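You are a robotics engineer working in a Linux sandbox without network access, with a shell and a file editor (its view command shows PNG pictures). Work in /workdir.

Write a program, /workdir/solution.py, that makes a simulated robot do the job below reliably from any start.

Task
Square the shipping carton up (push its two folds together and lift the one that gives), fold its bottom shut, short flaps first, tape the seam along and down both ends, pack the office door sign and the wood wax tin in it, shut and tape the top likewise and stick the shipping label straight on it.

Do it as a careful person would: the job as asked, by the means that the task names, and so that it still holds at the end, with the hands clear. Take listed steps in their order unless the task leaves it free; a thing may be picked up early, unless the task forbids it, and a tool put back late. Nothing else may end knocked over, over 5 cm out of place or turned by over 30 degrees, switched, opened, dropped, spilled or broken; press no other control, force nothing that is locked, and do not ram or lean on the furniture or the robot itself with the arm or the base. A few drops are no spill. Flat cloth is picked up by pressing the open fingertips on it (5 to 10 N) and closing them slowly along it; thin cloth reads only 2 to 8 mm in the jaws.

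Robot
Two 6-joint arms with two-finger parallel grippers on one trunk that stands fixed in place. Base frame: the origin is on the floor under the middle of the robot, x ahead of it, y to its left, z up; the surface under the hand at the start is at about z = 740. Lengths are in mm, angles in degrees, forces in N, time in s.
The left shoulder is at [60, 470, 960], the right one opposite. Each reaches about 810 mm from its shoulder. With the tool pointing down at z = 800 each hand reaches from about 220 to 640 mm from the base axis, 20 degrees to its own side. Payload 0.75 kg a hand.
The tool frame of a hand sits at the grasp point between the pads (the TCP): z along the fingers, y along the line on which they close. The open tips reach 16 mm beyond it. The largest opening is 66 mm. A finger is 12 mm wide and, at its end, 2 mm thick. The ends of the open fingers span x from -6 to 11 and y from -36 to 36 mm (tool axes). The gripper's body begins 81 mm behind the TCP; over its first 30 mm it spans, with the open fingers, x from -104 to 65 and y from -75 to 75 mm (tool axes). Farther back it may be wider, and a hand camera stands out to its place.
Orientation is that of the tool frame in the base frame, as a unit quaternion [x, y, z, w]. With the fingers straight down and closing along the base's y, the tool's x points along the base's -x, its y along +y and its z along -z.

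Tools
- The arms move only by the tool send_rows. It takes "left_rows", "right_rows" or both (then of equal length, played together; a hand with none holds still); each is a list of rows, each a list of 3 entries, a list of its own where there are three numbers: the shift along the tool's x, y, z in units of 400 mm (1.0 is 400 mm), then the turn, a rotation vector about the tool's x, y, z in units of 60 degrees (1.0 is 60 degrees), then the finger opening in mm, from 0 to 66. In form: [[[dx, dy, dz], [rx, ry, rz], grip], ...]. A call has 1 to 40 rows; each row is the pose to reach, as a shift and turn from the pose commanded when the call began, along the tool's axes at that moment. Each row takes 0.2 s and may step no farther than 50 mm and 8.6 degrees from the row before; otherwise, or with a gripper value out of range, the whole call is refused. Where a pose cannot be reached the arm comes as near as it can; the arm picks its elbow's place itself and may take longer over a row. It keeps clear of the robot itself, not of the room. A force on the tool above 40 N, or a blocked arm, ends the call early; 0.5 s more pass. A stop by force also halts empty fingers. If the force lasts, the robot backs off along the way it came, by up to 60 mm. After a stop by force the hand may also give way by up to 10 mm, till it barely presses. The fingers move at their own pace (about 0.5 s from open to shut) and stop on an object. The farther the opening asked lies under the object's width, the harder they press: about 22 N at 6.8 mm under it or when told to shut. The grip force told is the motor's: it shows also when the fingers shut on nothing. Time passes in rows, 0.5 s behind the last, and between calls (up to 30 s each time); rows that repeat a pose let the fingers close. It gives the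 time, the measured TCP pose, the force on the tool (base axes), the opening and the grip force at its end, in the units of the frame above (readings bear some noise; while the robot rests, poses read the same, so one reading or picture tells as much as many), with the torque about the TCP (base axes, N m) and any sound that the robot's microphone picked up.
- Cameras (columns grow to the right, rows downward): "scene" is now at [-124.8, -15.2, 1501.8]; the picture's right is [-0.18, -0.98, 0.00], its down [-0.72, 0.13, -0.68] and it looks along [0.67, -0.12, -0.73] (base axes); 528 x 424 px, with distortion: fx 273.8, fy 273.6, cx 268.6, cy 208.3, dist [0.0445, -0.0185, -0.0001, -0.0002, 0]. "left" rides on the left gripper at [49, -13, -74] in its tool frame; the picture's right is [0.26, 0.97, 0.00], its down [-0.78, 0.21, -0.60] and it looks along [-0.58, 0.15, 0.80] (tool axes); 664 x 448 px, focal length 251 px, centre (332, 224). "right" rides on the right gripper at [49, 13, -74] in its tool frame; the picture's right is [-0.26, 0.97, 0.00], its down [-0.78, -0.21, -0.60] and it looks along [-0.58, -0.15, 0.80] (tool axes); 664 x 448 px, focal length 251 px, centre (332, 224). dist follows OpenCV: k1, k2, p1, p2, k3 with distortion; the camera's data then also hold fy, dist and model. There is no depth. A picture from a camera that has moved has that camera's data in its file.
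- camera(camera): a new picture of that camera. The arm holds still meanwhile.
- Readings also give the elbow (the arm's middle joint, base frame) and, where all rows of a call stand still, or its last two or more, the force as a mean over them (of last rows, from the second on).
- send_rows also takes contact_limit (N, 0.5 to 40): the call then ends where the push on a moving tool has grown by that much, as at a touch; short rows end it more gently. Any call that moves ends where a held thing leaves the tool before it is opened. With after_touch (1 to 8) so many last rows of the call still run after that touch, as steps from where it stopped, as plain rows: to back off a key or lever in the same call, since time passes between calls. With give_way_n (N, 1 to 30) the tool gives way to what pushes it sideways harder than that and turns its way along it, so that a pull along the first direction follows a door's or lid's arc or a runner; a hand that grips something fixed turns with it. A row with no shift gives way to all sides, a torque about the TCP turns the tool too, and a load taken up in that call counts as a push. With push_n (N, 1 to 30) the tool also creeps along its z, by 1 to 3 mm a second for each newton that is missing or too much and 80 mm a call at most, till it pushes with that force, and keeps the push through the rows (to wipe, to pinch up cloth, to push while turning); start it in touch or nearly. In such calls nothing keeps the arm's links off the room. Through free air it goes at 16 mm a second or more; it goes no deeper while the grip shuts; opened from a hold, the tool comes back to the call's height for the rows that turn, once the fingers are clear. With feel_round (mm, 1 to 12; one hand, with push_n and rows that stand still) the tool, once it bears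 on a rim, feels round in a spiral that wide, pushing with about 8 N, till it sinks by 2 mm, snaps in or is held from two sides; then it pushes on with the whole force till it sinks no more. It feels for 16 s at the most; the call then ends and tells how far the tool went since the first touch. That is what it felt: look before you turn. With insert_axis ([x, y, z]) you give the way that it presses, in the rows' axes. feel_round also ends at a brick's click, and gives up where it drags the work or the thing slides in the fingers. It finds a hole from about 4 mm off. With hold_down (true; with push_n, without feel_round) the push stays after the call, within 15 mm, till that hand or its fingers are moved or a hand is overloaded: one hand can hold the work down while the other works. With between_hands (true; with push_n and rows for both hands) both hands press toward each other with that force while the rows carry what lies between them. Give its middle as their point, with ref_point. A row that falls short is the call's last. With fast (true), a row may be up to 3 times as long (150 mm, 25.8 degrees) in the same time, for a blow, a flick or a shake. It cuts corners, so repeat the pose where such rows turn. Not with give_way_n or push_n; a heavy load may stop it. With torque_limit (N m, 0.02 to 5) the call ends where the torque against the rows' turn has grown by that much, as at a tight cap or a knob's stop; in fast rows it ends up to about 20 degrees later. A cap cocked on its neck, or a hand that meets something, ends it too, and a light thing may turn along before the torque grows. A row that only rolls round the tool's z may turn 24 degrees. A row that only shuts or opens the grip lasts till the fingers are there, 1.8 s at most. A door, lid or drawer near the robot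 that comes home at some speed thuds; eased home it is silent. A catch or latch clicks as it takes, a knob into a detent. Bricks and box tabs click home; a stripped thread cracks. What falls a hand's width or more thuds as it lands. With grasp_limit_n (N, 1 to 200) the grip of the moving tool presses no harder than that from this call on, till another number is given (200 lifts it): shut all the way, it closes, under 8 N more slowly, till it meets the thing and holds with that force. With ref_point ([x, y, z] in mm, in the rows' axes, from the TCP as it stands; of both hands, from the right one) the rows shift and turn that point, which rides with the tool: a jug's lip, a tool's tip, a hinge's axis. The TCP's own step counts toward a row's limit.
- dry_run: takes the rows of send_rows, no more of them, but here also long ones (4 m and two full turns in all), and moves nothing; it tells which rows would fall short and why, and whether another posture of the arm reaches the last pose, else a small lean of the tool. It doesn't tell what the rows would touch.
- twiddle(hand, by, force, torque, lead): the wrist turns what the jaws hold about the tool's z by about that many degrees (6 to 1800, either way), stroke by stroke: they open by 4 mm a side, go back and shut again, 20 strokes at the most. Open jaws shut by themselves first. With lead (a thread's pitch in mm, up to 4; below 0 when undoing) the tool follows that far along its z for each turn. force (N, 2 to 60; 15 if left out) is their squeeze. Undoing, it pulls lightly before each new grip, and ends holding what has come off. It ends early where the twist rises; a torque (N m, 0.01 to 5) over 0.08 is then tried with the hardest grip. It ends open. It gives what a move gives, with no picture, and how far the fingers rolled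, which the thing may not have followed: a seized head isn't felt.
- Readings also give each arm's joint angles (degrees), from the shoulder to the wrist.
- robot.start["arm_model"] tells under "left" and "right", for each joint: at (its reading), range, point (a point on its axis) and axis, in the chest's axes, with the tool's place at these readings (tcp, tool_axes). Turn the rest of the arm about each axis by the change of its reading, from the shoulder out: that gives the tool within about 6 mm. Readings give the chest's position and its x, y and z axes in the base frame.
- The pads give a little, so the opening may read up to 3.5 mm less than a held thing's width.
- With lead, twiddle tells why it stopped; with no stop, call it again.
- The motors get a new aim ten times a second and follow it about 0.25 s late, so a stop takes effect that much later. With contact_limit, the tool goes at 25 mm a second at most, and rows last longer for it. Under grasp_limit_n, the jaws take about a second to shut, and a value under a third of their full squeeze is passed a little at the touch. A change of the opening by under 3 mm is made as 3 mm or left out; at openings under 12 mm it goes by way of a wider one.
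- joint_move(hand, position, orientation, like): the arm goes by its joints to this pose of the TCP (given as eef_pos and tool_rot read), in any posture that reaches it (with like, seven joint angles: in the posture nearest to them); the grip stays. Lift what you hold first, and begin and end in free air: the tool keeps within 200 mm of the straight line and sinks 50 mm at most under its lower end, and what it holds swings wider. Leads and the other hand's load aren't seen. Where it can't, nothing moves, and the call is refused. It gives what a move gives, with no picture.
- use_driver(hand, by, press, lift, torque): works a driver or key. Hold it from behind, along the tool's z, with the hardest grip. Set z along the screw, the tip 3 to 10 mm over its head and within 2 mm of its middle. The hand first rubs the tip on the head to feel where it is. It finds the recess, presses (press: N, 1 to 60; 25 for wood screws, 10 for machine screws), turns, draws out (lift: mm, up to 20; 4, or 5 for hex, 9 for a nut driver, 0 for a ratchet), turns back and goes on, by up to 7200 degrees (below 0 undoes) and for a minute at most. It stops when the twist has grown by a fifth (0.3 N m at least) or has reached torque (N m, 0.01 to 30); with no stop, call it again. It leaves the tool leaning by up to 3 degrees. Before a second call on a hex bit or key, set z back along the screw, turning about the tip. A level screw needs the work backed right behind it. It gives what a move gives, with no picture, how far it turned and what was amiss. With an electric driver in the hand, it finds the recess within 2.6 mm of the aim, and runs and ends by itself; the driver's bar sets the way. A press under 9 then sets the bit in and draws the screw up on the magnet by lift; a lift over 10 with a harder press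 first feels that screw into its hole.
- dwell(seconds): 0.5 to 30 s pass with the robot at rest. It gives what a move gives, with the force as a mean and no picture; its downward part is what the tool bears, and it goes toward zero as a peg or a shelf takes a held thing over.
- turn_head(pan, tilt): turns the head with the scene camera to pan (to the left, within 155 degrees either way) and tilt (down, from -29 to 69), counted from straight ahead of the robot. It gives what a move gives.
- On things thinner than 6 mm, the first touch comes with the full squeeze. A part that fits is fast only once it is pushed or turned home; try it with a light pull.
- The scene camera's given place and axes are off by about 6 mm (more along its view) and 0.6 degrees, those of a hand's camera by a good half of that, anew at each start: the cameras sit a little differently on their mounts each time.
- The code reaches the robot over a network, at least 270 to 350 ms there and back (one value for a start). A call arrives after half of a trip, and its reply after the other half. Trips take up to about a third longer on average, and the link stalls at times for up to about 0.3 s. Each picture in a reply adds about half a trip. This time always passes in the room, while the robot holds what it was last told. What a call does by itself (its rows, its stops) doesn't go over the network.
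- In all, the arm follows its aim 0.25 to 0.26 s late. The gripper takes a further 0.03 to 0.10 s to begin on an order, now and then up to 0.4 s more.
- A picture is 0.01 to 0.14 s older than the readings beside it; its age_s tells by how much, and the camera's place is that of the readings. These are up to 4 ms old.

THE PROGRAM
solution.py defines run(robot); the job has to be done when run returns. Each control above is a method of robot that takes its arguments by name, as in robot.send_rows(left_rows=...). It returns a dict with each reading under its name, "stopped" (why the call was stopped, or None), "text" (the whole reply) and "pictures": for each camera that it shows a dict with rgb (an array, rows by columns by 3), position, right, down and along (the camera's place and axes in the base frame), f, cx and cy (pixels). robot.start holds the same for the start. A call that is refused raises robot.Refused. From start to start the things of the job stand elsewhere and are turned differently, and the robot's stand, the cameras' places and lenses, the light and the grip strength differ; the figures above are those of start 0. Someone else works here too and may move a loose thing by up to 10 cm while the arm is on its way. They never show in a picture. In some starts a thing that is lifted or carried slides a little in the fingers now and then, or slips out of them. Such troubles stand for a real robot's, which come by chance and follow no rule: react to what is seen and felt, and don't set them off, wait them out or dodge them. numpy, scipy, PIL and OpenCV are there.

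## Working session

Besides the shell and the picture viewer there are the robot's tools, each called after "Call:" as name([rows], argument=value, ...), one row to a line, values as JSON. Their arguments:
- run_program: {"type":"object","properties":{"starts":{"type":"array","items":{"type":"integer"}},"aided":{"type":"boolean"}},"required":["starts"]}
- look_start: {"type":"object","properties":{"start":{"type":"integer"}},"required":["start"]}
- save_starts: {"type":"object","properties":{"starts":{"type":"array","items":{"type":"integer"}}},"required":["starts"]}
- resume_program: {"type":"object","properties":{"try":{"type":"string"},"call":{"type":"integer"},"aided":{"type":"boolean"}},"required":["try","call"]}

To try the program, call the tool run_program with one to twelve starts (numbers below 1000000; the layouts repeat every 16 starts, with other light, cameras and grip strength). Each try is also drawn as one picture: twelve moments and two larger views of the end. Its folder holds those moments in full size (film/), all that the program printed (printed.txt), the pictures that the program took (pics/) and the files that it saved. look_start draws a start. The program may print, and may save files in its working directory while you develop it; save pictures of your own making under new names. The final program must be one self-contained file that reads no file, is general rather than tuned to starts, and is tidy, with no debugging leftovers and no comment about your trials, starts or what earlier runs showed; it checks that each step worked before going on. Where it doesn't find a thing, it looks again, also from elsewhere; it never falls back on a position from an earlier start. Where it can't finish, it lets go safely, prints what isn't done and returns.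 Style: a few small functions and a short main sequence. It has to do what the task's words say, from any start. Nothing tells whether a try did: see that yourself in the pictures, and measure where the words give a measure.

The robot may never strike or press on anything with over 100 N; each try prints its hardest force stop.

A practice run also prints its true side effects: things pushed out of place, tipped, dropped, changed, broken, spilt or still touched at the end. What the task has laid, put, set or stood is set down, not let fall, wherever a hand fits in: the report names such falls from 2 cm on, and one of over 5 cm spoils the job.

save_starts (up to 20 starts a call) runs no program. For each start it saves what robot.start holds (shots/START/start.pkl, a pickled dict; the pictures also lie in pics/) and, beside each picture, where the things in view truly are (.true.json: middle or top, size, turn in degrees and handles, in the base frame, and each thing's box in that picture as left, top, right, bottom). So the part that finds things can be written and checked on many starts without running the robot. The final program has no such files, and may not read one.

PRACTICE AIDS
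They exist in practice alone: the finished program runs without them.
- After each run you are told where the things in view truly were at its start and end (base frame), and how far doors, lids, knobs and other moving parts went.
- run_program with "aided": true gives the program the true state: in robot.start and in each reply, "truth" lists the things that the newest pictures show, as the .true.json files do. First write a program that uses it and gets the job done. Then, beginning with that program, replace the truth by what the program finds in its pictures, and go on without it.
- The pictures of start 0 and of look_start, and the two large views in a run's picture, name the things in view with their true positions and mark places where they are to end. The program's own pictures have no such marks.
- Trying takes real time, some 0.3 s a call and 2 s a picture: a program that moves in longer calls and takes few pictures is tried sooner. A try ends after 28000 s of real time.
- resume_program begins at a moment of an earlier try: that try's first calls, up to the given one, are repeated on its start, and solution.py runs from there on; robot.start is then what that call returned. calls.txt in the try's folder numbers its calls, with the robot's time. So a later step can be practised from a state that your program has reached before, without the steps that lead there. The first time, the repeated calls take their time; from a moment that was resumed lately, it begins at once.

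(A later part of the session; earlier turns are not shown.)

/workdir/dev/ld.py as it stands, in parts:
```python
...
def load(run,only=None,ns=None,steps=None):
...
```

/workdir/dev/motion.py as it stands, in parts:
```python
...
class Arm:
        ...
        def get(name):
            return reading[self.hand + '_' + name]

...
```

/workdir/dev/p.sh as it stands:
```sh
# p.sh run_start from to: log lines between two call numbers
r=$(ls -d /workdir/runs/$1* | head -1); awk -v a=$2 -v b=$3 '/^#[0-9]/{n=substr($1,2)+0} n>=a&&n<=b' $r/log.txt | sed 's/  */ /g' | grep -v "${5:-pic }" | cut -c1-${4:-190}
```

```bash
cd /workdir; sh dev/p.sh 074_start0 318 500 200 "pic \|SIGHT"
```

```text
#318 778s lay_tape L[352 -32 996] e[-1 0 -25] F[0 0 -2] w0 Bbf=90 fbf=90 lbf=91 rbf=92
#319 783s return_gun R[288 -239 1112] e[1 1 -11] F[1 3 -2] w22 Bbf=90 fbf=90 lbf=91 rbf=92
#320 787s return_gun R[358 -458 1058] e[-2 1 -6] F[0 0 -3] w22 Bbf=90 fbf=90 lbf=91 rbf=92
#321 790s return_gun R[386 -539 1034] e[-2 2 -8] F[0 0 -2] w22 Bbf=90 fbf=90 lbf=91 rbf=92
#322 792s return_gun R[384 -540 847] e[-3 1 -6] F[0 -1 -1] w22 Bbf=90 fbf=90 lbf=91 rbf=92
 GRIP [ 52. -48.1 -7.9 -2.6 -1.6 -0.4] [ -6.9 5. -10. ]
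#325 796s return_gun R[382 -538 784] e[-5 4 -7] F[0 0 -1] w22 Bbf=90 fbf=90 rbf=92
#326 797s return_gun R[383 -543 785] e[-4 0 -6] F[-1 1 -7] w22 Bbf=90 fbf=90 rbf=92
#327 798s return_gun R[386 -544 790] e[-1 -1 -1] F[-2 0 -8] w22 Bbf=90 fbf=90 rbf=92
#328 801s return_gun R[388 -546 764] e[2 -3 -12] F[-6 1 16] w22 Bbf=90 fbf=90 rbf=92
#329 803s return_gun R[391 -546 766] e[4 -4 -9] F[-2 0 2] w60 Bbf=90 fbf=90 rbf=92
#330 805s return_gun R[393 -546 890] e[6 -3 -15] F[-1 0 -2] w60 Bbf=90 fbf=90 rbf=92
=== 7 shut and tape the bottom #330 805s
#332 811s carton L[287 222 1044] e[-2 -3 -6] F[2 -2 1] w0 R[308 -515 973] e[-3 3 -6] F[0 1 -3] w60 Bbf=90 fbf=90 rbf=92
#333 815s carton L[241 428 1068] e[1 -2 -2] F[1 -1 2] w0 R[227 -490 1062] e[-3 0 -8] F[0 0 -1] w60 Bbf=90
 CARTON inverted 0.88 [318 -81 -35 89 78 90 83 90] err [-7 -5 0] Bbf=90
#335 821s swivel L[269 77 994] e[2 6 -10] F[-2 3 -1] w66 R[367 -237 995] e[-2 -4 -9] F[-4 -1 -1] w66 Bbf=90 fbf=90 rbf=92
#337 824s swivel L[272 60 866] e[2 4 -3] F[0 -2 2] w66 R[365 -221 865] e[-1 -2 -4] F[0 0 1] w66 Bbf=90 fbf=90 rbf=92
#338 825s swivel L[268 58 864] e[-2 2 -5] F[0 1 1] w66 R[363 -222 864] e[-4 -3 -5] F[-2 -1 0] w66 Bbf=90 fbf=90 rbf=92
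#339 826s swivel L[267 57 865] e[-3 1 -4] F[-2 2 0] w66 R[365 -219 867] e[-1 -1 -3] F[-1 -2 0] w66 Bbf=90 fbf=90 rbf=92
#340 829s swivel L[291 15 862] e[-5 -1 -2] F[-2 5 0] w66 R[383 -195 866] e[-1 1 2] F[-4 -2 1] w66 Bbf=90 fbf=90 rbf=92
#341 832s swivel L[285 68 992] e[-2 -3 -12] F[0 0 -2] w66 R[395 -246 999] e[1 6 -5] F[0 0 -2] w66 Bbf=90 fbf=90 rbf=92
#342 838s carton L[239 430 1067] e[-1 0 -3] F[1 -2 1] w66 R[238 -479 1065] e[1 1 -3] F[2 0 2] w66 Bbf=90
#343 839s carton L[239 430 1067] e[-1 0 -3] F[1 -2 0] w66 R[230 -489 1067] e[0 1 -3] F[1 1 1] w66 Bbf=90
 CARTON inverted 0.93 [335 -90 -34 90 90 90 90 90] err [-6 -7 0] Bbf=90
 TAPED 1.0 [34 33 33 33 33 33 33 33 33 33 33 33 32 33 36 30 26 25 25 25 16] mid [-1 -1 -1 -1 -2 1]
=== 8 put the tape gun back #344 839s
=== 9 turn the carton over #345 839s
 CARTON inverted 0.92 [335 -90 -34 90 90 90 90 90] err [-6 -7 0] 
 TAPED 1.0 [34 33 33 33 33 33 33 33 33 33 33 33 32 33 35 31 25 24 25 24 16] mid [-1 -1 -1 -1 -2 1]
 CARTON inverted 0.92 [335 -90 -34 90 90 90 90 90] err [-6 -7 0] 
#348 847s swivel L[278 65 994] e[-3 4 -10] F[-2 4 -3] w66 R[380 -256 998] e[-3 -4 -9] F[-4 -2 -1] w66 
#349 848s swivel L[278 65 995] e[-3 4 -10] F[-2 4 -1] w66 R[386 -246 995] e[-4 -5 -10] F[-3 -2 -1] w66 
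#351 851s swivel L[284 49 865] e[0 3 -4] F[1 -1 1] w66 R[387 -231 869] e[0 -4 0] F[1 0 2] w66 
#352 852s swivel L[282 47 865] e[-2 1 -4] F[-1 0 0] w66 R[383 -226 866] e[-4 0 -4] F[-1 -2 0] w66 
#353 853s swivel L[281 47 865] e[-2 1 -4] F[-1 0 0] w66 R[384 -226 866] e[-3 0 -3] F[-2 -1 1] w66 
#354 860s swivel L[379 47 861] e[-3 1 -4] F[-4 5 1] w66 R[260 -153 857] e[2 -5 -7] F[0 -1 -1] w66 
#355 863s swivel L[420 83 992] e[-2 -2 -13] F[-3 1 -2] w66 R[221 -188 995] e[3 0 -9] F[1 -1 -4] w66 
#356 870s carton L[294 328 1051] e[1 -1 -2] F[3 -1 2] w66 R[228 -489 1063] e[-2 1 -7] F[-1 1 -3] w66 
#357 873s carton L[241 428 1069] e[1 -2 -1] F[1 -1 2] w66 R[228 -489 1063] e[-2 1 -7] F[0 2 -2] w66 
 CARTON inverted 0.93 [316 -54 -85 91 90 90 90 90] err [-6 -7 0] 
#359 878s roll_over L[271 287 1006] e[1 4 -2] F[1 1 2] w66 R[302 -311 975] e[-5 -3 -4] F[-3 0 -1] w66 
#360 883s roll_over L[302 137 943] e[1 2 -2] F[2 0 0] w66 R[333 -244 941] e[-3 -2 -5] F[-2 0 1] w66 
#362 885s roll_over L[300 99 852] e[-3 4 -9] F[-2 1 3] w66 R[328 -204 857] e[-3 -1 -3] F[-2 -1 2] w66 
#363 886s roll_over L[301 95 854] e[-2 0 -7] F[-1 0 -3] w66 R[331 -202 860] e[0 1 -1] F[-2 0 3] w66 
#364 887s roll_over L[301 94 861] e[-2 -2 0] F[-2 1 -3] w66 
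#365 889s roll_over L[309 77 862] e[11 10 5] F[-3 15 2] w66 R[329 -184 852] e[10 -11 -2] F[-2 -15 4] w66 
#366 891s roll_over L[324 78 916] e[14 9 -4] F[-1 12 -3] w66 R[322 -183 908] e[9 -11 -10] F[1 -12 -3] w66 
#367 898s roll_over L[317 77 919] e[9 8 1] F[-4 16 0] w66 R[325 -183 914] e[14 -11 -2] F[-1 -15 3] w66 
#368 904s roll_over L[327 78 919] e[17 9 -1] F[2 11 -3] w66 R[324 -181 910] e[11 -9 -8] F[3 -12 -4] w66 
#369 906s roll_over L[322 79 845] e[12 11 5] F[-3 14 2] w66 R[319 -180 835] e[5 -9 -3] F[-2 -12 2] w66 
#370 909s roll_over L[322 79 807] e[11 11 5] F[-3 12 4] w66 R[324 -180 801] e[11 -9 2] F[-2 -10 7] w65 
#371 911s roll_over L[323 102 820] e[2 -2 1] F[2 -1 -3] w66 R[321 -204 812] e[0 2 -7] F[2 1 -3] w66 
#372 913s roll_over L[324 144 996] e[0 -3 -1] F[-1 0 -2] w66 R[322 -246 987] e[-1 3 -9] F[-1 0 -3] w66 
#373 920s carton L[241 431 1070] e[1 1 0] F[2 1 2] w66 R[229 -490 1068] e[-1 0 -2] F[2 0 3] w66 
 CARTON inverted 0.95 [320 -52 -90 89 90 90 90 90] C[247 -46 792] y91 t90 lw=91
 TAPED 0.06666666666666667 [0 2 1 -1 -1 0 0 0 0 2 0 0 1 -5 12 -2 -1 3 1 5 3] mid [99 99 99 99 99 99]
 CARTON upright 0.95 [319 -52 -89 89 0 0 1 0] C[247 -46 792] y91 t90 lw=91
=== 10 spread its long top flaps #375 920s
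 CARTON upright 0.95 [319 -52 -89 89 0 0 1 0] C[247 -46 792] y91 t90 lw=91
#377 928s spread_flaps L[356 11 984] e[0 5 -14] F[-2 4 0] w0 R[259 -153 995] e[-3 -5 -11] F[-2 -3 0] w0 C[247 -46 792] y91 t90 ftf=1 lw=91
#378 931s spread_flaps L[368 -35 978] e[0 4 -13] F[-3 4 0] w0 R[267 -69 979] e[-3 -4 -12] F[-2 -4 0] w0 C[247 -46 792] y91 t90 ftf=1 lw=91
#380 933s spread_flaps L[369 -38 895] e[-2 6 -13] F[-3 6 1] w0 R[267 -66 901] e[0 -6 -7] F[-2 -4 -1] w0 C[247 -46 792] y91 t90 lw=91
#381 934s spread_flaps L[372 -44 902] e[0 0 -6] F[-1 3 0] w0 R[266 -59 906] e[-1 1 -2] F[-2 -3 0] w0 C[248 -46 792] y91 t90 lw=91
#382 939s spread_flaps L[404 -55 903] e[-23 -18 -1] F[-9 5 2] w0 R[227 -57 901] e[13 2 -3] F[8 4 -1] w0 Btf=-23 C[242 -44 792] y86 t90 ftf=-21 lw=91
#383 942s spread_flaps L[390 -45 1007] e[2 -7 -16] F[5 -5 0] w0 R[248 -58 1018] e[-2 8 -4] F[2 3 1] w0 Btf=-9 C[244 -40 792] y85 t90 ftf=-8 lw=91
=== 11 pack the door sign #383 942s
#384 948s carton L[265 354 1059] e[2 -2 -5] F[1 -3 2] w0 R[233 -363 1049] e[-3 2 -10] F[0 0 -2] w0 Btf=-9 C[244 -40 792] y85 t90 ftf=-8 lw=91
#385 950s carton L[240 430 1068] e[0 0 -2] F[2 -1 2] w0 R[228 -490 1060] e[-2 0 -10] F[-1 0 -3] w0 C[244 -40 792] y85 t90 lw=91
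 CARTON upright 0.94 [316 -55 -95 89 -12 0 -7 0] C[244 -40 792] y85 t90 lw=91
#388 954s close_in L[398 333 859] e[-6 5 -6] F[-3 2 0] w66 Btf=-9 C[244 -40 792] y85 t90 ftf=-8 lw=91
#390 956s pick_up L[430 333 790] e[-10 4 -5] F[-3 1 1] w66 Btf=-9 C[244 -40 792] y85 t90 ftf=-8 lw=91
#391 957s pick_up L[440 329 794] e[0 0 -1] F[-3 1 1] w66 Btf=-9 C[244 -40 792] y85 t90 ftf=-8 lw=91
#392 958s pick_up L[442 328 795] e[2 0 0] F[-2 1 1] w66 Btf=-9 C[244 -40 792] y85 t90 ftf=-8 lw=91
#393 960s pick_up L[442 328 795] e[2 0 0] F[0 -1 0] w66 Btf=-9 C[244 -40 792] y85 t90 ftf=-8 lw=91
#394 961s pick_up L[444 328 762] e[4 -1 1] F[-2 1 2] w66 Btf=-9 C[244 -40 792] y85 t90 ftf=-8 lw=91
#395 963s pick_up L[445 327 762] e[4 -1 1] F[-1 1 2] w44 Btf=-9 C[244 -40 792] y85 t90 ftf=-8 lw=91
#396 965s pick_up L[439 331 809] e[-2 2 -12] F[-1 0 -4] w44 Btf=-9 C[244 -40 792] y85 t90 ftf=-8 lw=91
#397 967s pack L[445 326 973] e[5 -2 -13] F[1 0 -3] w44 Btf=-9 C[244 -40 792] y85 t90 ftf=-8 lw=91
#398 972s pack L[317 -53 972] e[2 4 -15] F[-3 7 -3] w44 Btf=-9 C[244 -40 792] y85 t90 ftf=-8 lw=91
#400 974s pack L[316 -51 860] e[0 6 -7] F[0 -2 0] w44 Btf=-9 C[244 -40 792] y85 t90 ftf=-8 lw=91
#401 975s pack L[316 -54 860] e[1 3 -7] F[-4 7 -1] w44 Btf=-9 C[244 -40 792] y85 t90 ftf=-8 lw=91
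#402 976s pack L[313 -58 863] e[-3 -1 -4] F[-2 4 -2] w44 Btf=-9 C[244 -40 792] y85 t90 ftf=-8 lw=91
#403 980s pack L[345 -64 776] e[-2 -4 6] F[-1 0 1] w44 Btf=-9 C[250 -36 792] y83 t90 ftf=-8 lw=91
#404 982s pack L[345 -65 775] e[-2 -5 5] F[1 -2 1] w54 Btf=-9 C[250 -36 792] y83 t90 ftf=-8 lw=91
#405 987s pack L[311 -66 985] e[-4 -8 -2] F[-4 7 -2] w54 Btf=-9 C[247 -37 792] y84 t90 ftf=-8 lw=91
=== 12 pack the wax tin #406 987s
#407 992s carton L[240 427 1070] e[0 -3 0] F[1 -1 2] w54 C[247 -37 792] y84 t90 lw=91
 CARTON upright 0.95 [319 -52 -97 89 -12 0 -7 0] C[247 -37 792] y84 t90 lw=91
#410 997s close_in L[291 368 865] e[1 3 0] F[0 0 1] w66 Btf=-9 C[247 -37 792] y84 t90 ftf=-8 lw=91
#412 999s pick_up L[292 334 795] e[0 2 0] F[0 0 1] w66 Btf=-9 C[247 -37 792] y84 t90 ftf=-8 lw=91
#413 1000s pick_up L[291 333 793] e[0 0 -2] F[0 1 2] w66 Btf=-9 C[247 -37 792] y84 t90 ftf=-8 lw=91
#414 1001s pick_up L[291 332 793] e[-1 0 -2] F[0 1 1] w66 Btf=-9 C[247 -37 792] y84 t90 ftf=-8 lw=91
#415 1002s pick_up L[291 332 793] e[-1 0 -2] F[1 0 -1] w66 Btf=-9 C[247 -37 792] y84 t90 ftf=-8 lw=91
#416 1004s pick_up L[293 332 761] e[2 0 0] F[0 0 2] w66 Btf=-9 C[247 -37 792] y84 t90 ftf=-8 lw=91
#417 1006s pick_up L[293 331 761] e[1 -1 0] F[0 0 3] w52 Btf=-9 C[247 -37 792] y84 t90 ftf=-8 lw=91
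#418 1008s pick_up L[286 334 818] e[-6 2 -3] F[-1 0 -3] w52 Btf=-9 C[247 -37 792] y84 t90 ftf=-8 lw=91
#419 1010s pack L[287 330 977] e[-4 -2 -9] F[-1 0 -2] w52 Btf=-9 C[247 -37 792] y84 t90 ftf=-8 lw=91
#420 1013s pack L[319 -51 976] e[0 4 -11] F[-5 8 -2] w52 Btf=-9 C[247 -37 792] y84 t90 ftf=-8 lw=91
#422 1016s pack L[320 -53 861] e[2 2 -6] F[0 -1 0] w52 Btf=-9 C[247 -37 792] y84 t90 ftf=-8 lw=91
#423 1017s pack L[319 -53 859] e[0 2 -8] F[0 0 -1] w52 Btf=-9 C[247 -37 792] y84 t90 ftf=-8 lw=91
#424 1018s pack L[318 -54 858] e[0 1 -9] F[2 -2 -2] w52 Btf=-9 C[247 -37 792] y84 t90 ftf=-8 lw=91
#425 1022s pack L[284 -52 780] e[-3 0 10] F[-2 6 6] w52 Btf=-9 C[241 -38 792] y86 t90 ftf=-8 lw=91
#426 1023s pack L[285 -54 780] e[-3 -3 10] F[0 1 5] w62 Btf=-9 C[241 -38 792] y86 t90 ftf=-8 lw=91
#427 1028s pack L[315 -56 984] e[-3 -1 -3] F[-3 6 -2] w63 Btf=-9 C[241 -37 792] y86 t90 ftf=-8 lw=91
=== 13 fold the short top flaps #428 1028s
#429 1033s carton L[240 429 1067] e[0 -1 -3] F[1 -1 1] w63 C[241 -37 792] y86 t90 lw=91
 CARTON upright 0.95 [313 -50 -94 88 -12 0 -7 0] C[241 -37 792] y86 t90 lw=91
#431 1040s swivel L[363 185 1006] e[-1 5 -9] F[-2 2 -2] w66 R[209 -179 983] e[-2 -6 -7] F[-1 -2 -1] w66 Btf=-9 C[241 -37 792] y86 t90 ftf=-8 lw=91
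#432 1043s swivel L[416 77 977] e[0 5 -13] F[-6 6 -2] w66 R[209 -178 983] e[-1 -5 -7] F[-1 -2 -1] w66 Btf=-9 C[241 -37 792] y86 t90 ftf=-8 lw=91
#434 1046s swivel L[405 68 848] e[0 5 -7] F[1 0 1] w66 R[218 -162 854] e[-4 1 -1] F[0 1 2] w66 Btf=-9 C[241 -37 792] y86 t90 ftf=-8 lw=91
#435 1047s swivel L[403 65 851] e[-2 2 -5] F[-4 4 0] w66 Btf=-9 C[241 -37 792] y86 t90 ftf=-8 lw=91
#436 1048s swivel L[404 62 851] e[-1 0 -5] F[0 -1 0] w66 R[221 -164 853] e[0 -1 -2] F[0 2 1] w66 Btf=-9 C[241 -37 792] y86 t90 ftf=-8 lw=91
 MOVED office door sign [353 -56 759] [374 -64 759] 0
 MOVED wood wax tin [285 -47 757] [327 -114 757] 0
#437 1054s swivel L[302 18 845] e[6 1 -6] F[5 -3 -2] w66 R[382 -203 845] e[-2 -7 -5] F[-4 -4 2] w66 Btf=-5 C[294 -144 792] y140 t90 ftf=-3 lw=91
#438 1058s swivel L[285 67 983] e[-2 -5 -7] F[0 1 -2] w66 R[393 -252 974] e[-1 -1 -16] F[0 0 -2] w66 Btf=-6 C[294 -144 792] y141 t90 ftf=-5 lw=91
#439 1063s carton L[239 430 1067] e[-1 0 -3] F[1 -2 1] w66 R[231 -488 1070] e[1 2 0] F[2 0 2] w66 C[294 -144 792] y141 t90 ftf=-5
 CARTON upright 0.89 [339 -91 -40 88 -5 0 -5 0] C[294 -144 792] y141 t90 ftf=-5
#441 1070s fold_short_flaps L[231 245 1024] e[-2 5 -8] F[-1 3 -2] w0 R[426 -222 985] e[-3 -3 -9] F[-4 -3 -1] w0 Btf=-6 C[294 -144 792] y141 t90 ftf=-5 lw=91
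#442 1076s fold_short_flaps L[226 56 984] e[1 6 -10] F[-1 4 -1] w0 R[453 -189 974] e[-1 -2 -11] F[-4 -2 -1] w0 Btf=-6 C[294 -144 792] y141 t90 ftf=-5 lw=91
#443 1078s fold_short_flaps L[226 9 975] e[2 5 -9] F[-2 4 0] w0 R[453 -189 974] e[-1 -2 -10] F[-4 -2 -1] w0 Btf=-6 C[294 -144 792] y141 t90 ftf=-5 lw=91
#445 1080s fold_short_flaps L[223 9 859] e[1 4 -4] F[0 -1 1] w0 R[454 -186 906] e[1 0 -5] F[1 1 1] w0 Btf=-6 C[294 -144 792] y141 t90 ftf=-5 lw=91
#446 1082s fold_short_flaps L[223 7 858] e[0 2 -4] F[0 2 0] w0 R[453 -187 906] e[-1 -1 -5] F[1 0 0] w0 Btf=-6 C[294 -144 792] y141 t90 ftf=-5 lw=91
#447 1086s fold_short_flaps L[239 -9 855] e[-8 3 -9] F[-4 6 0] w0 R[393 -138 863] e[3 -3 3] F[1 0 4] w0 Btf=-6 C[293 -143 792] y141 t90 ftf=-5 ltf=81 lw=91
#448 1092s fold_short_flaps L[279 -48 855] e[-7 0 -5] F[-2 4 1] w0 Btf=-6 C[345 -189 792] y142 t90 ftf=-5 ltf=47 lw=91 rtf=2
#449 1095s fold_short_flaps L[277 -47 829] e[10 -7 20] F[2 2 18] w0 R[408 -151 814] e[-3 1 1] F[1 0 2] w0 Btf=-6 C[345 -189 792] y142 t90 ftf=-5 ltf=47 lw=91 rtf=3
 depth 33.97223659780025
#451 1108s fold_short_flaps L[259 -28 978] e[0 -3 -17] F[3 -7 1] w0 R[416 -159 985] e[-2 -2 -10] F[-3 -2 -2] w0 Btf=-6 C[345 -189 792] y142 t90 ftf=-7 ltf=47 lw=91
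*** TROUBLE the short flaps do not go down
#452 1110s back_off L[259 -28 978] e[0 -3 -17] F[0 2 1] w30 Btf=-6 C[345 -189 792] y142 t90 ftf=-7 ltf=47 lw=91
#453 1112s back_off L[255 -23 1010] e[1 -2 -20] F[1 -1 -2] w30 Btf=-6 C[345 -189 792] y142 t90 ftf=-7 ltf=47 lw=91
#454 1114s back_off R[416 -158 986] e[-2 -1 -9] F[-3 -2 -3] w30 Btf=-6 C[345 -189 792] y142 t90 ftf=-7 ltf=47 lw=91
#455 1115s back_off R[420 -161 1026] e[-3 0 -4] F[-4 -2 -1] w30 Btf=-6 C[345 -189 792] y142 t90 ftf=-7 ltf=47 lw=91
#456 1122s withdraw L[246 176 1043] e[-1 -3 -7] F[0 -3 2] w30 R[255 -446 1064] e[0 0 -1] F[2 1 1] w30 Btf=-6 C[345 -189 792] y142 t90 ftf=-7 ltf=47 lw=91
#457 1128s withdraw L[241 383 1064] e[-1 0 -2] F[1 -2 2] w30 R[231 -490 1069] e[1 0 -1] F[2 1 2] w30 C[345 -189 792] y142 t90 ftf=-7 ltf=47
#458 1130s withdraw L[240 428 1069] e[0 -2 -1] F[3 -1 2] w30 R[230 -490 1068] e[0 0 -2] F[2 1 2] w30 C[345 -189 792] y142 t90 ftf=-7 ltf=47
 CARTON upright 0.88 [387 -136 -38 88 -7 90 -6 90] C[345 -189 792] y142 t90 ftf=-7 ltf=47
#460 1136s swivel L[344 23 978] e[1 4 -12] F[-3 4 -1] w66 R[427 -295 981] e[-3 -5 -9] F[-3 -2 -1] w66 Btf=-6 C[345 -189 792] y142 t90 ftf=-7 ltf=47 lw=91
#462 1139s swivel L[348 6 849] e[3 2 -6] F[1 -1 2] w66 R[429 -280 853] e[0 -5 -2] F[2 0 1] w66 Btf=-6 C[345 -189 792] y142 t90 ftf=-7 ltf=47 lw=91
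#463 1140s swivel L[344 6 846] e[-1 2 -10] F[2 -4 -1] w66 R[427 -274 852] e[-2 1 -3] F[1 0 1] w66 Btf=-6 C[345 -189 792] y142 t90 ftf=-7 ltf=47 lw=91
#464 1141s swivel L[342 7 847] e[-2 3 -8] F[1 -1 -2] w66 Btf=-6 C[345 -189 792] y142 t90 ftf=-7 ltf=47 lw=91
 MOVED office door sign [422 -106 759] [379 -60 759] 0
 MOVED wood wax tin [377 -158 757] [337 -115 757] 0
#465 1145s swivel L[297 18 846] e[1 2 -4] F[4 -4 -2] w66 R[388 -197 845] e[4 -1 -5] F[4 -1 4] w66 Btf=-5 C[308 -149 792] y146 t90 ftf=-6 ltf=47 lw=91
 MOVED office door sign [379 -60 759] [361 -66 759] 0
 MOVED wood wax tin [337 -115 757] [326 -125 757] 0
#466 1149s swivel L[281 70 986] e[-6 -2 -4] F[0 -1 -2] w66 R[389 -247 976] e[-5 5 -14] F[-1 0 -2] w66 Btf=-6 C[300 -162 792] y153 t90 ftf=-7 ltf=47 lw=91
#467 1154s carton L[239 428 1067] e[-1 -2 -3] F[2 -1 2] w66 R[239 -479 1064] e[2 1 -3] F[2 1 1] w66 C[300 -162 792] y153 t90 ftf=-7 ltf=47
#468 1155s carton L[239 429 1067] e[-1 -1 -3] F[1 -2 2] w66 R[231 -489 1066] e[1 1 -4] F[1 1 0] w66 C[300 -162 792] y153 t90 ftf=-7 ltf=47
 CARTON upright 0.80 [329 -99 -27 87 -8 90 -6 90] C[300 -162 792] y153 t90 ftf=-7 ltf=47
#470 1162s fold_short_flaps L[218 216 1023] e[-1 7 -6] F[-1 2 -2] w0 R[413 -237 993] e[-2 -5 -8] F[-4 -3 -2] w0 Btf=-6 C[300 -162 792] y153 t90 ftf=-7 ltf=47 lw=91
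#471 1167s fold_short_flaps L[201 -9 978] e[3 3 -10] F[-2 5 -1] w0 R[460 -171 974] e[-2 -3 -11] F[-5 -3 -1] w0 Btf=-6 C[300 -162 792] y153 t90 ftf=-7 ltf=47 lw=91
#472 1169s fold_short_flaps L[199 -27 973] e[3 4 -11] F[-1 6 -3] w0 R[460 -171 974] e[-2 -3 -11] F[-5 -3 -1] w0 Btf=-6 C[300 -162 792] y153 t90 ftf=-7 ltf=47 lw=91
#474 1171s fold_short_flaps L[199 -27 858] e[4 2 -5] F[-1 -2 2] w0 R[461 -168 904] e[-1 -1 -6] F[1 1 2] w0 Btf=-6 C[300 -162 792] y153 t90 ftf=-7 ltf=47 lw=91
#475 1172s fold_short_flaps L[195 -27 857] e[-1 3 -5] F[0 1 1] w0 R[460 -169 905] e[-2 -1 -5] F[0 0 0] w0 Btf=-6 C[300 -162 792] y153 t90 ftf=-7 ltf=47 lw=91
#476 1176s fold_short_flaps L[217 -38 857] e[-7 3 -6] F[-2 4 0] w0 R[386 -129 860] e[-4 2 -1] F[2 3 2] w0 Btf=-6 C[299 -162 792] y153 t90 ftf=-7 ltf=86 lw=91
#477 1183s fold_short_flaps L[259 -68 856] e[-10 0 -5] F[-2 5 0] w0 Btf=-6 C[352 -191 792] y154 t90 ftf=-7 ltf=50 lw=91 rtf=4
#478 1185s fold_short_flaps L[253 -68 830] e[8 -5 20] F[2 4 17] w0 R[410 -143 815] e[-1 2 2] F[0 0 2] w0 Btf=-6 C[353 -192 792] y155 t90 ftf=-7 ltf=50 lw=91 rtf=2
 depth 32.80783248084447
#480 1198s fold_short_flaps L[237 -53 979] e[0 -1 -16] F[3 -8 2] w0 R[418 -149 990] e[-3 -2 -5] F[-5 -4 -1] w0 Btf=-6 C[353 -191 792] y154 t90 ftf=-7 ltf=50 lw=91
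*** TROUBLE the short flaps do not go down
#481 1201s back_off L[237 -52 979] e[0 -1 -15] F[0 3 -1] w30 Btf=-6 C[353 -191 792] y154 t90 ftf=-7 ltf=50 lw=91
#482 1203s back_off L[229 -51 1019] e[-3 -3 -11] F[2 -4 2] w30 Btf=-6 C[353 -191 792] y154 t90 ftf=-7 ltf=50 lw=91
#483 1204s back_off R[419 -147 990] e[-1 0 -5] F[1 0 0] w30 Btf=-6 C[353 -191 792] y154 t90 ftf=-7 ltf=50 lw=91
#484 1206s back_off R[425 -149 1028] e[-2 1 -2] F[-4 -3 -1] w30 Btf=-6 C[353 -191 792] y154 t90 ftf=-7 ltf=50 lw=91
#485 1212s withdraw L[233 179 1043] e[-1 -1 -8] F[0 -4 0] w30 R[251 -452 1065] e[0 2 -1] F[2 1 2] w30 Btf=-6 C[353 -191 792] y154 t90 ftf=-7 ltf=50 lw=91
#486 1218s withdraw L[240 410 1068] e[0 -1 0] F[2 0 1] w30 R[231 -490 1068] e[1 0 -2] F[2 0 2] w30 C[353 -191 792] y154 t90 ftf=-7 ltf=50
#487 1219s withdraw L[239 429 1069] e[-1 -1 -1] F[2 -1 2] w30 R[231 -490 1068] e[1 0 -2] F[2 0 2] w30 C[353 -191 792] y154 t90 ftf=-7 ltf=50
*** FAILED
=== end 13 #487 1219s
```

```bash
cd /workdir; grep -l "stick_label\|take_label" runs/*/log.txt; ls runs | tail -50 | tr '\n' ' '; cat start0/pics/000_scene.json | head -c 600; python3 - <<'E'
import json,glob
for f in glob.glob('/workdir/shots/0/pics/000*.true.json'):
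    for x in json.load(open(f))['things']:
        if 'label' in x['name']: print(x)
E
```

```text
045_start9 046_start9 047_start9 048_start9 049_start9 050_start9 051_start9 052_start9 053_start9 054_start9 055_start9 056_start9 057_start9 058_start9 059_start9 060_start9 061_start9 063_start12 063_start6 063_start8 063_start9 064_start0 064_start10 064_start13 064_start15 064_start2 064_start3 064_start6 064_start8 065_start0 066_start0 066_start10 066_start13 066_start15 066_start2 066_start8 067_start0 067_start13 067_start15 067_start8 068_start0 068_start13 068_start15 068_start8 069_start13 070_start0 071_start0 072_start0 073_start0 074_start0 {"position": [-124.8, -15.2, 1501.8], "right": [-0.1824, -0.9832, 0.0], "down": [-0.7203, 0.1336, -0.6807], "along": [0.6693, -0.1242, -0.7326], "f": 273.8, "cx": 268.6, "cy": 208.3, "fy": 273.6, "dist": [0.0445, -0.0185, -0.0001, -0.0002, 0], "model": "radial", "age_s": 0.091}{'name': 'shipping label', 'centre': [562.0, 62.0, 815.0], 'size': [76.0, 114.0, 0.0], 'yaw': -76.0, 'tilt': 0, 'foot_top_z': [814.0, 816.0], 'box': [194, 188, 225, 216]}
{'name': 'label feeder', 'centre': [587.0, 68.0, 777.0], 'size': [120.0, 118.0, 75.0], 'yaw': -76.0, 'tilt': 0, 'foot_top_z': [740.0, 815.0], 'box': [187, 182, 230, 225]}
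{'name': 'shipping label', 'centre': [562.0, 62.0, 815.0], 'size': [76.0, 114.0, 0.0], 'yaw': -76.0, 'tilt': 0, 'foot_top_z': [814.0, 816.0]}
{'name': 'label feeder', 'centre': [587.0, 68.0, 777.0], 'size': [120.0, 118.0, 75.0], 'yaw': -76.0, 'tilt': 0, 'foot_top_z': [740.0, 815.0], 'box': [559, 159, 660, 288]}
{'name': 'shipping label', 'centre': [562.0, 62.0, 815.0], 'size': [76.0, 114.0, 0.0], 'yaw': -76.0, 'tilt': 0, 'foot_top_z': [814.0, 816.0], 'box': [192, 204, 244, 273]}
{'name': 'label feeder', 'centre': [587.0, 68.0, 777.0], 'size': [120.0, 118.0, 75.0], 'yaw': -76.0, 'tilt': 0, 'foot_top_z': [740.0, 815.0], 'box': [186, 194, 272, 285]}
```

```bash
cd /workdir; for r in runs/0[4-6]*_start9; do python3 - $r <<'E'
import sys,pickle
try:
    ps=pickle.load(open(sys.argv[1]+'/pics.pkl','rb'))
except Exception as e: print(sys.argv[1],'-'); sys.exit()
L=[(p[0],p[1],x['centre'],x['yaw'],x.get('tilt')) for p in ps for x in (p[4] or []) if x['name']=='shipping label']
C=[(x['top'],x['yaw']) for p in ps[-3:] for x in (p[4] or []) if x['name']=='shipping carton inside']
print(sys.argv[1],len(ps),L[-1:] ,C[-1:])
E
done
```

```text
runs/040_start9 3 [(234, 'scene', [545.0, 128.0, 815.0], -69.0, 0)] [([334.0, -78.0, 911.0], 151.0)]
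runs/041_start9 -
runs/042_start9 -
runs/043_start9 3 [(190, 'scene', [545.0, 128.0, 815.0], -69.0, 0)] [([318.0, 31.0, 911.0], 124.0)]
runs/044_start9 2 [(190, 'scene', [545.0, 128.0, 815.0], -69.0, 0)] [([332.0, -73.0, 911.0], 145.0)]
runs/045_start9 4 [(225, 'scene', [545.0, 128.0, 815.0], -69.0, 0)] [([331.0, -65.0, 911.0], 146.0)]
runs/046_start9 10 [(254, 'left', [545.0, 128.0, 815.0], -69.0, 0)] [([346.0, -34.0, 911.0], 103.0)]
runs/047_start9 4 [(244, 'scene', [545.0, 128.0, 815.0], -69.0, 0)] [([399.0, -49.0, 913.0], 114.0)]
runs/048_start9 4 [(265, 'scene', [545.0, 128.0, 815.0], -69.0, 0)] [([443.0, -87.0, 939.0], 96.0)]
runs/049_start9 4 [(295, 'scene', [545.0, 128.0, 815.0], -69.0, 0)] [([446.0, -56.0, 913.0], 107.0)]
runs/050_start9 8 [(254, 'scene', [545.0, 128.0, 815.0], -69.0, 0)] []
runs/051_start9 17 [(320, 'scene', [545.0, 128.0, 815.0], -69.0, 0)] [([293.0, -84.0, 748.0], 77.0)]
runs/052_start9 16 [(380, 'scene', [546.0, 127.0, 815.0], -68.0, 0)] []
runs/053_start9 6 [(389, 'right', [546.0, 127.0, 815.0], -68.0, 0)] [([377.0, -85.0, 748.0], 150.0)]
runs/054_start9 4 [(369, 'right', [546.0, 127.0, 815.0], -68.0, 0)] [([361.0, -88.0, 748.0], 143.0)]
runs/055_start9 5 [(369, 'scene', [546.0, 127.0, 815.0], -68.0, 0)] [([362.0, -92.0, 748.0], 136.0)]
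runs/056_start9 4 [(371, 'scene', [546.0, 127.0, 815.0], -68.0, 0)] [([363.0, -76.0, 748.0], 148.0)]
runs/057_start9 5 [(386, 'right', [546.0, 127.0, 815.0], -68.0, 0)] []
runs/058_start9 11 [(424, 'scene', [546.0, 127.0, 815.0], -68.0, 0)] []
runs/059_start9 5 [(438, 'left', [546.0, 127.0, 815.0], -68.0, 0)] []
runs/060_start9 18 [(454, 'scene', [513.0, 136.0, 878.0], -71.0, 34)] []
runs/061_start9 15 [(491, 'scene', [271.0, 61.0, 878.0], -127.0, 72)] []
runs/063_start9 18 [(39, 'scene', [545.0, 128.0, 815.0], -69.0, 0)] [([373.0, -113.0, 818.0], -73.0)]
```

```bash
cd /workdir; tail -45 runs/061_start9/log.txt | cut -c1-150; python3 - <<'E'
import pickle
for r in ('060','061'):
  ps=pickle.load(open('/workdir/runs/%s_start9/pics.pkl'%r,'rb'))
  for p in ps:
    for x in p[4] or []:
        if x['name']=='shipping label': print(r,p[0],p[1],x)
E
CX=420 CY=30 CZ=860 ZM=.3 python3 dev/show.py 061_start9 -9: 3 .62
```

```text
#458 1017s L[271  59 932] e[ -3  -1 -12][ 1  1 -1] F[ 3 -2 -2] w0.4  Bbf=90 Btf=53 Bw=92 C[285, -80, 792] y136 t90 fbf=90 ftf=40 lbf=90 ltf=92 lw=88 r
#459 1018s L[314  68 948] e[ -3  -2 -12][ 1  0 -1] F[ 2 -3 -2] w0.4  Bbf=90 Btf=53 Bw=92 C[285, -80, 792] y136 t90 fbf=90 ftf=41 lbf=90 ltf=92 lw=88 r
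#460 1020s L[315  69 922] e[-2 -1 -4][ 0  1 -1] F[ 0 -2  1] w0.4  Bbf=90 Btf=53 Bw=92 C[285, -80, 792] y136 t90 fbf=90 ftf=41 lbf=90 ltf=92 lw=88 rtf=
#461 1021s L[316  70 922] e[-1  0 -4][1 0 0] F[0 1 0] w0.4  Bbf=90 Btf=53 Bw=92 C[285, -80, 792] y136 t90 fbf=90 ftf=41 lbf=90 ltf=92 lw=88 rtf=89 rw=
#462 1022s L[318  70 922] e[ 0  0 -4][1 1 0] F[ 1 -1 -2] w0.4  Bbf=90 Btf=53 Bw=92 C[285, -80, 792] y136 t90 fbf=90 ftf=41 lbf=90 ltf=92 lw=88 rtf=89 
#463 1023s L[319  71 924] e[ 2  1 -2][0 0 0] F[ 2 -2 -2] w0.4  Bbf=90 Btf=53 Bw=92 C[285, -80, 792] y136 t90 fbf=90 ftf=41 lbf=90 ltf=92 lw=88 rtf=89 
#464 pic scene Bbf=90 Btf=53 Bw=92 C[285, -80, 792] y136 t90 fbf=90 ftf=41 lbf=90 ltf=92 lw=88 rtf=89 rw=88
{'name': 'shipping label', 'centre': [338.0, 18.0, 911.0], 'size': [76.0, 114.0, 0.0], 'yaw': -141.0, 'tilt': 25, 'foot_top_z': [888.0, 933.0]}
#465 1026s L[312  76 904] e[ 1 -1  9][-1  0  0] F[ 1 -1  2] w0.4  Bbf=90 Btf=53 Bw=92 C[285, -80, 792] y136 t90 fbf=90 ftf=41 lbf=90 ltf=92 lw=88 rtf=
#466 pic scene Bbf=90 Btf=53 Bw=92 C[285, -80, 792] y136 t90 fbf=90 ftf=41 lbf=90 ltf=92 lw=88 rtf=89 rw=88
{'name': 'shipping label', 'centre': [333.0, 21.0, 900.0], 'size': [76.0, 114.0, 0.0], 'yaw': -141.0, 'tilt': 12, 'foot_top_z': [889.0, 912.0]}
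#467 1028s L[308  81 887] e[ 2 -1 10][-1 -1  0] F[ 0 -2  1] w0.4  Bbf=90 Btf=56 Bw=92 C[285, -80, 792] y136 t90 fbf=90 ftf=41 lbf=90 ltf=92 lw=88 rtf=
#468 pic scene Bbf=90 Btf=56 Bw=92 C[285, -80, 792] y136 t90 fbf=90 ftf=41 lbf=90 ltf=92 lw=88 rtf=89 rw=88
{'name': 'shipping label', 'centre': [334.0, 26.0, 895.0], 'size': [76.0, 114.0, 0.0], 'yaw': -140.0, 'tilt': 6, 'foot_top_z': [880.0, 910.0]}
#469 1030s L[304  85 868] e[ 0  2 10][-1 -1  0] F[-1  1  4] w0.4  Bbf=90 Btf=72 Bw=92 C[285, -80, 792] y136 t90 fbf=90 ftf=41 lbf=90 ltf=92 lw=88 rtf=
#470 pic scene Btf=72 Bw=92 C[285, -80, 792] y136 t90 fbf=90 ftf=41 lbf=90 ltf=92 lw=88 rtf=89 rw=88
{'name': 'shipping label', 'centre': [329.0, 30.0, 872.0], 'size': [76.0, 114.0, 0.0], 'yaw': -138.0, 'tilt': 9, 'foot_top_z': [856.0, 888.0]}
#471 pic left Btf=72 Bw=92 C[285, -80, 792] y136 t90 ftf=41 ltf=92 lw=88 rtf=89 rw=88
#472 1035s R[358  -4 923] e[  4  -6 -10][-1  1  0] F[-4 -4 -1] w0.0  Btf=72 Bw=92 C[285, -80, 792] y136 t90 ftf=41 ltf=92 lw=88 rtf=89 rw=88
#473 1036s R[360  -1 874] e[ 6 -3 -3][ 0  1 -1] F[0 0 3] w0.0  Btf=75 Bw=92 C[285, -80, 792] y136 t90 ftf=41 ltf=92 lw=88 rtf=89 rw=88
#474 1037s R[359  -1 873] e[ 6 -3 -5][ 0  1 -1] F[4 2 3] w0.0  Btf=77 Bw=92 C[285, -80, 792] y136 t90 ftf=41 ltf=92 lw=88 rtf=89 rw=88
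#475 1039s R[356   0 861] e[ 4  2 10][ 1  0 -1] F[ 1  2 10] w0.0  Btf=90 Bw=92 C[284, -78, 793] y136 t90 ftf=41 ltf=92 lw=88 rtf=90 rw=88
#476 pic scene Btf=90 Bw=92 C[284, -78, 793] y136 t90 ftf=41 ltf=92 lw=88 rtf=90 rw=88
{'name': 'shipping label', 'centre': [325.0, 30.0, 859.0], 'size': [76.0, 114.0, 0.0], 'yaw': -141.0, 'tilt': 20, 'foot_top_z': [845.0, 874.0]}
#477 1042s R[353  10 860] e[ 28 -16   9][ 0 -1 -2] F[  2 -10  14] w0.0  Btf=90 Bw=92 C[283, -77, 793] y136 t90 ftf=41 ltf=92 lw=88 rtf=90 rw=88
#478 pic scene Btf=90 Bw=92 C[283, -77, 793] y136 t90 ftf=41 ltf=92 lw=88 rtf=90 rw=88
{'name': 'shipping label', 'centre': [326.0, 31.0, 859.0], 'size': [76.0, 114.0, 0.0], 'yaw': -141.0, 'tilt': 19, 'foot_top_z': [844.0, 873.0]}
#479 1044s L[306  86 864] e[2 2 6][0 0 1] F[-1  1  1] w12.2  Btf=90 Bw=92 C[273, -68, 792] y137 t90 ftf=41 ltf=92 lw=88 rtf=90 rw=88
#480 pic left Btf=90 Bw=92 C[273, -68, 792] y137 t90 ftf=41 ltf=92 lw=88 rtf=90 rw=88
{'name': 'shipping label', 'centre': [313.0, 41.0, 859.0], 'size': [76.0, 114.0, 0.0], 'yaw': -139.0, 'tilt': 20, 'foot_top_z': [844.0, 874.0]}
#481 1046s L[295 113 862] e[0 1 1][0 0 0] F[ 2 -3 -2] w12.2  Btf=90 Bw=92 C[273, -68, 792] y137 t90 ftf=41 ltf=92 lw=88 rtf=90 rw=88
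#482 pic left Btf=90 Bw=92 C[273, -68, 792] y137 t90 ftf=41 ltf=92 lw=88 rtf=90 rw=88
#483 pic scene Btf=90 Bw=92 C[273, -68, 792] y137 t90 ftf=41 ltf=92 lw=88 rtf=90 rw=88
{'name': 'shipping label', 'centre': [312.0, 42.0, 852.0], 'size': [76.0, 114.0, 0.0], 'yaw': -139.0, 'tilt': 9, 'foot_top_z': [844.0, 861.0]}
#484 1049s L[283 160 926] e[ 2 -1  5][ 0 -1  0] F[ 2 -2 -2] w12.2  Btf=90 Bw=92 C[273, -68, 792] y137 t90 ftf=41 ltf=92 lw=88 rtf=90 rw=88
#485 pic left Btf=90 Bw=92 C[273, -68, 792] y137 t90 ftf=41 ltf=92 lw=88 rtf=90 rw=88
#486 pic scene Btf=90 Bw=92 C[273, -68, 792] y137 t90 ftf=41 ltf=92 lw=88 rtf=90 rw=88
{'name': 'shipping label', 'centre': [312.0, 43.0, 848.0], 'size': [76.0, 114.0, 0.0], 'yaw': -139.0, 'tilt': 7, 'foot_top_z': [844.0, 851.0]}
#487 1052s R[321  47 859] e[ 28 -11   9][ 0 -1 -2] F[ 3 -8 11] w0.0  Btf=90 Bw=92 C[259, -45, 792] y140 t90 ftf=41 ltf=92 lw=88 rtf=90 rw=88
#488 pic scene Btf=90 Bw=92 C[259, -45, 792] y140 t90 ftf=41 ltf=92 lw=88 rtf=90 rw=88
{'name': 'shipping label', 'centre': [292.0, 68.0, 847.0], 'size': [76.0, 114.0, 0.0], 'yaw': -136.0, 'tilt': 6, 'foot_top_z': [844.0, 850.0]}
#489 1054s R[294  64 945] e[-1  1 -7][-1  1  0] F[-3 -6 -1] w65.7  Btf=53 Bw=92 C[257, -45, 792] y139 t90 ftf=40 ltf=92 lw=88 rtf=89 rw=88
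#490 pic right Btf=53 Bw=92 C[257, -45, 792] y139 t90 ftf=40 ltf=92 lw=88 rtf=89 rw=88
#491 pic scene Btf=53 Bw=92 C[257, -45, 792] y139 t90 ftf=40 lbf=90 ltf=92 lw=88 rtf=89 rw=88
{'name': 'shipping label', 'centre': [271.0, 61.0, 878.0], 'size': [76.0, 114.0, 0.0], 'yaw': -127.0, 'tilt': 72, 'foot_top_z': [841.0, 916.0]}
060 387 right {'name': 'shipping label', 'centre': [546.0, 127.0, 815.0], 'size': [76.0, 114.0, 0.0], 'yaw': -68.0, 'tilt': 0, 'foot_top_z': [814.0, 816.0]}
060 389 right {'name': 'shipping label', 'centre': [546.0, 127.0, 815.0], 'size': [76.0, 114.0, 0.0], 'yaw': -68.0, 'tilt': 0, 'foot_top_z': [814.0, 816.0]}
060 395 scene {'name': 'shipping label', 'centre': [546.0, 127.0, 815.0], 'size': [76.0, 114.0, 0.0], 'yaw': -68.0, 'tilt': 0, 'foot_top_z': [814.0, 816.0]}
060 396 right {'name': 'shipping label', 'centre': [546.0, 127.0, 815.0], 'size': [76.0, 114.0, 0.0], 'yaw': -68.0, 'tilt': 0, 'foot_top_z': [814.0, 816.0]}
060 411 scene {'name': 'shipping label', 'centre': [546.0, 127.0, 815.0], 'size': [76.0, 114.0, 0.0], 'yaw': -68.0, 'tilt': 0, 'foot_top_z': [814.0, 816.0]}
060 412 right {'name': 'shipping label', 'centre': [546.0, 127.0, 815.0], 'size': [76.0, 114.0, 0.0], 'yaw': -68.0, 'tilt': 0, 'foot_top_z': [814.0, 816.0]}
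060 424 scene {'name': 'shipping label', 'centre': [546.0, 127.0, 815.0], 'size': [76.0, 114.0, 0.0], 'yaw': -68.0, 'tilt': 0, 'foot_top_z': [814.0, 816.0]}
060 427 right {'name': 'shipping label', 'centre': [546.0, 127.0, 815.0], 'size': [76.0, 114.0, 0.0], 'yaw': -68.0, 'tilt': 0, 'foot_top_z': [814.0, 816.0]}
060 438 left {'name': 'shipping label', 'centre': [546.0, 127.0, 815.0], 'size': [76.0, 114.0, 0.0], 'yaw': -68.0, 'tilt': 0, 'foot_top_z': [814.0, 816.0]}
060 442 left {'name': 'shipping label', 'centre': [546.0, 127.0, 815.0], 'size': [76.0, 114.0, 0.0], 'yaw': -68.0, 'tilt': 0, 'foot_top_z': [814.0, 816.0]}
060 444 left {'name': 'shipping label', 'centre': [548.0, 127.0, 824.0], 'size': [76.0, 114.0, 0.0], 'yaw': -70.0, 'tilt': 5, 'foot_top_z': [815.0, 833.0]}
060 445 scene {'name': 'shipping label', 'centre': [548.0, 127.0, 824.0], 'size': [76.0, 114.0, 0.0], 'yaw': -71.0, 'tilt': 6, 'foot_top_z': [815.0, 833.0]}
060 447 left {'name': 'shipping label', 'centre': [546.0, 128.0, 825.0], 'size': [76.0, 114.0, 0.0], 'yaw': -71.0, 'tilt': 9, 'foot_top_z': [815.0, 835.0]}
060 448 scene {'name': 'shipping label', 'centre': [546.0, 128.0, 825.0], 'size': [76.0, 114.0, 0.0], 'yaw': -72.0, 'tilt': 9, 'foot_top_z': [815.0, 835.0]}
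060 450 left {'name': 'shipping label', 'centre': [542.0, 134.0, 838.0], 'size': [76.0, 114.0, 0.0], 'yaw': -71.0, 'tilt': 22, 'foot_top_z': [815.0, 860.0]}
060 451 scene {'name': 'shipping label', 'centre': [542.0, 134.0, 838.0], 'size': [76.0, 114.0, 0.0], 'yaw': -71.0, 'tilt': 22, 'foot_top_z': [815.0, 860.0]}
060 453 left {'name': 'shipping label', 'centre': [513.0, 136.0, 878.0], 'size': [76.0, 114.0, 0.0], 'yaw': -71.0, 'tilt': 34, 'foot_top_z': [844.0, 911.0]}
060 454 scene {'name': 'shipping label', 'centre': [513.0, 136.0, 878.0], 'size': [76.0, 114.0, 0.0], 'yaw': -71.0, 'tilt': 34, 'foot_top_z': [844.0, 911.0]}
061 464 scene {'name': 'shipping label', 'centre': [338.0, 18.0, 911.0], 'size': [76.0, 114.0, 0.0], 'yaw': -141.0, 'tilt': 25, 'foot_top_z': [888.0, 933.0]}
061 466 scene {'name': 'shipping label', 'centre': [333.0, 21.0, 900.0], 'size': [76.0, 114.0, 0.0], 'yaw': -141.0, 'tilt': 12, 'foot_top_z': [889.0, 912.0]}
061 468 scene {'name': 'shipping label', 'centre': [334.0, 26.0, 895.0], 'size': [76.0, 114.0, 0.0], 'yaw': -140.0, 'tilt': 6, 'foot_top_z': [880.0, 910.0]}
061 470 scene {'name': 'shipping label', 'centre': [329.0, 30.0, 872.0], 'size': [76.0, 114.0, 0.0], 'yaw': -138.0, 'tilt': 9, 'foot_top_z': [856.0, 888.0]}
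061 471 left {'name': 'shipping label', 'centre': [329.0, 30.0, 871.0], 'size': [76.0, 114.0, 0.0], 'yaw': -138.0, 'tilt': 9, 'foot_top_z': [856.0, 887.0]}
061 476 scene {'name': 'shipping label', 'centre': [325.0, 30.0, 859.0], 'size': [76.0, 114.0, 0.0], 'yaw': -141.0, 'tilt': 20, 'foot_top_z': [845.0, 874.0]}
061 478 scene {'name': 'shipping label', 'centre': [326.0, 31.0, 859.0], 'size': [76.0, 114.0, 0.0], 'yaw': -141.0, 'tilt': 19, 'foot_top_z': [844.0, 873.0]}
061 480 left {'name': 'shipping label', 'centre': [313.0, 41.0, 859.0], 'size': [76.0, 114.0, 0.0], 'yaw': -139.0, 'tilt': 20, 'foot_top_z': [844.0, 874.0]}
061 482 left {'name': 'shipping label', 'centre': [312.0, 42.0, 852.0], 'size': [76.0, 114.0, 0.0], 'yaw': -139.0, 'tilt': 10, 'foot_top_z': [844.0, 861.0]}
061 483 scene {'name': 'shipping label', 'centre': [312.0, 42.0, 852.0], 'size': [76.0, 114.0, 0.0], 'yaw': -139.0, 'tilt': 9, 'foot_top_z': [844.0, 861.0]}
061 485 left {'name': 'shipping label', 'centre': [312.0, 43.0, 848.0], 'size': [76.0, 114.0, 0.0], 'yaw': -139.0, 'tilt': 7, 'foot_top_z': [844.0, 851.0]}
061 486 scene {'name': 'shipping label', 'centre': [312.0, 43.0, 848.0], 'size': [76.0, 114.0, 0.0], 'yaw': -139.0, 'tilt': 7, 'foot_top_z': [844.0, 851.0]}
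061 488 scene {'name': 'shipping label', 'centre': [292.0, 68.0, 847.0], 'size': [76.0, 114.0, 0.0], 'yaw': -136.0, 'tilt': 6, 'foot_top_z': [844.0, 850.0]}
061 490 right {'name': 'shipping label', 'centre': [271.0, 61.0, 878.0], 'size': [76.0, 114.0, 0.0], 'yaw': -127.0, 'tilt': 72, 'foot_top_z': [841.0, 916.0]}
061 491 scene {'name': 'shipping label', 'centre': [271.0, 61.0, 878.0], 'size': [76.0, 114.0, 0.0], 'yaw': -127.0, 'tilt': 72, 'foot_top_z': [841.0, 916.0]}
/workdir/runs/061_start9 9
```

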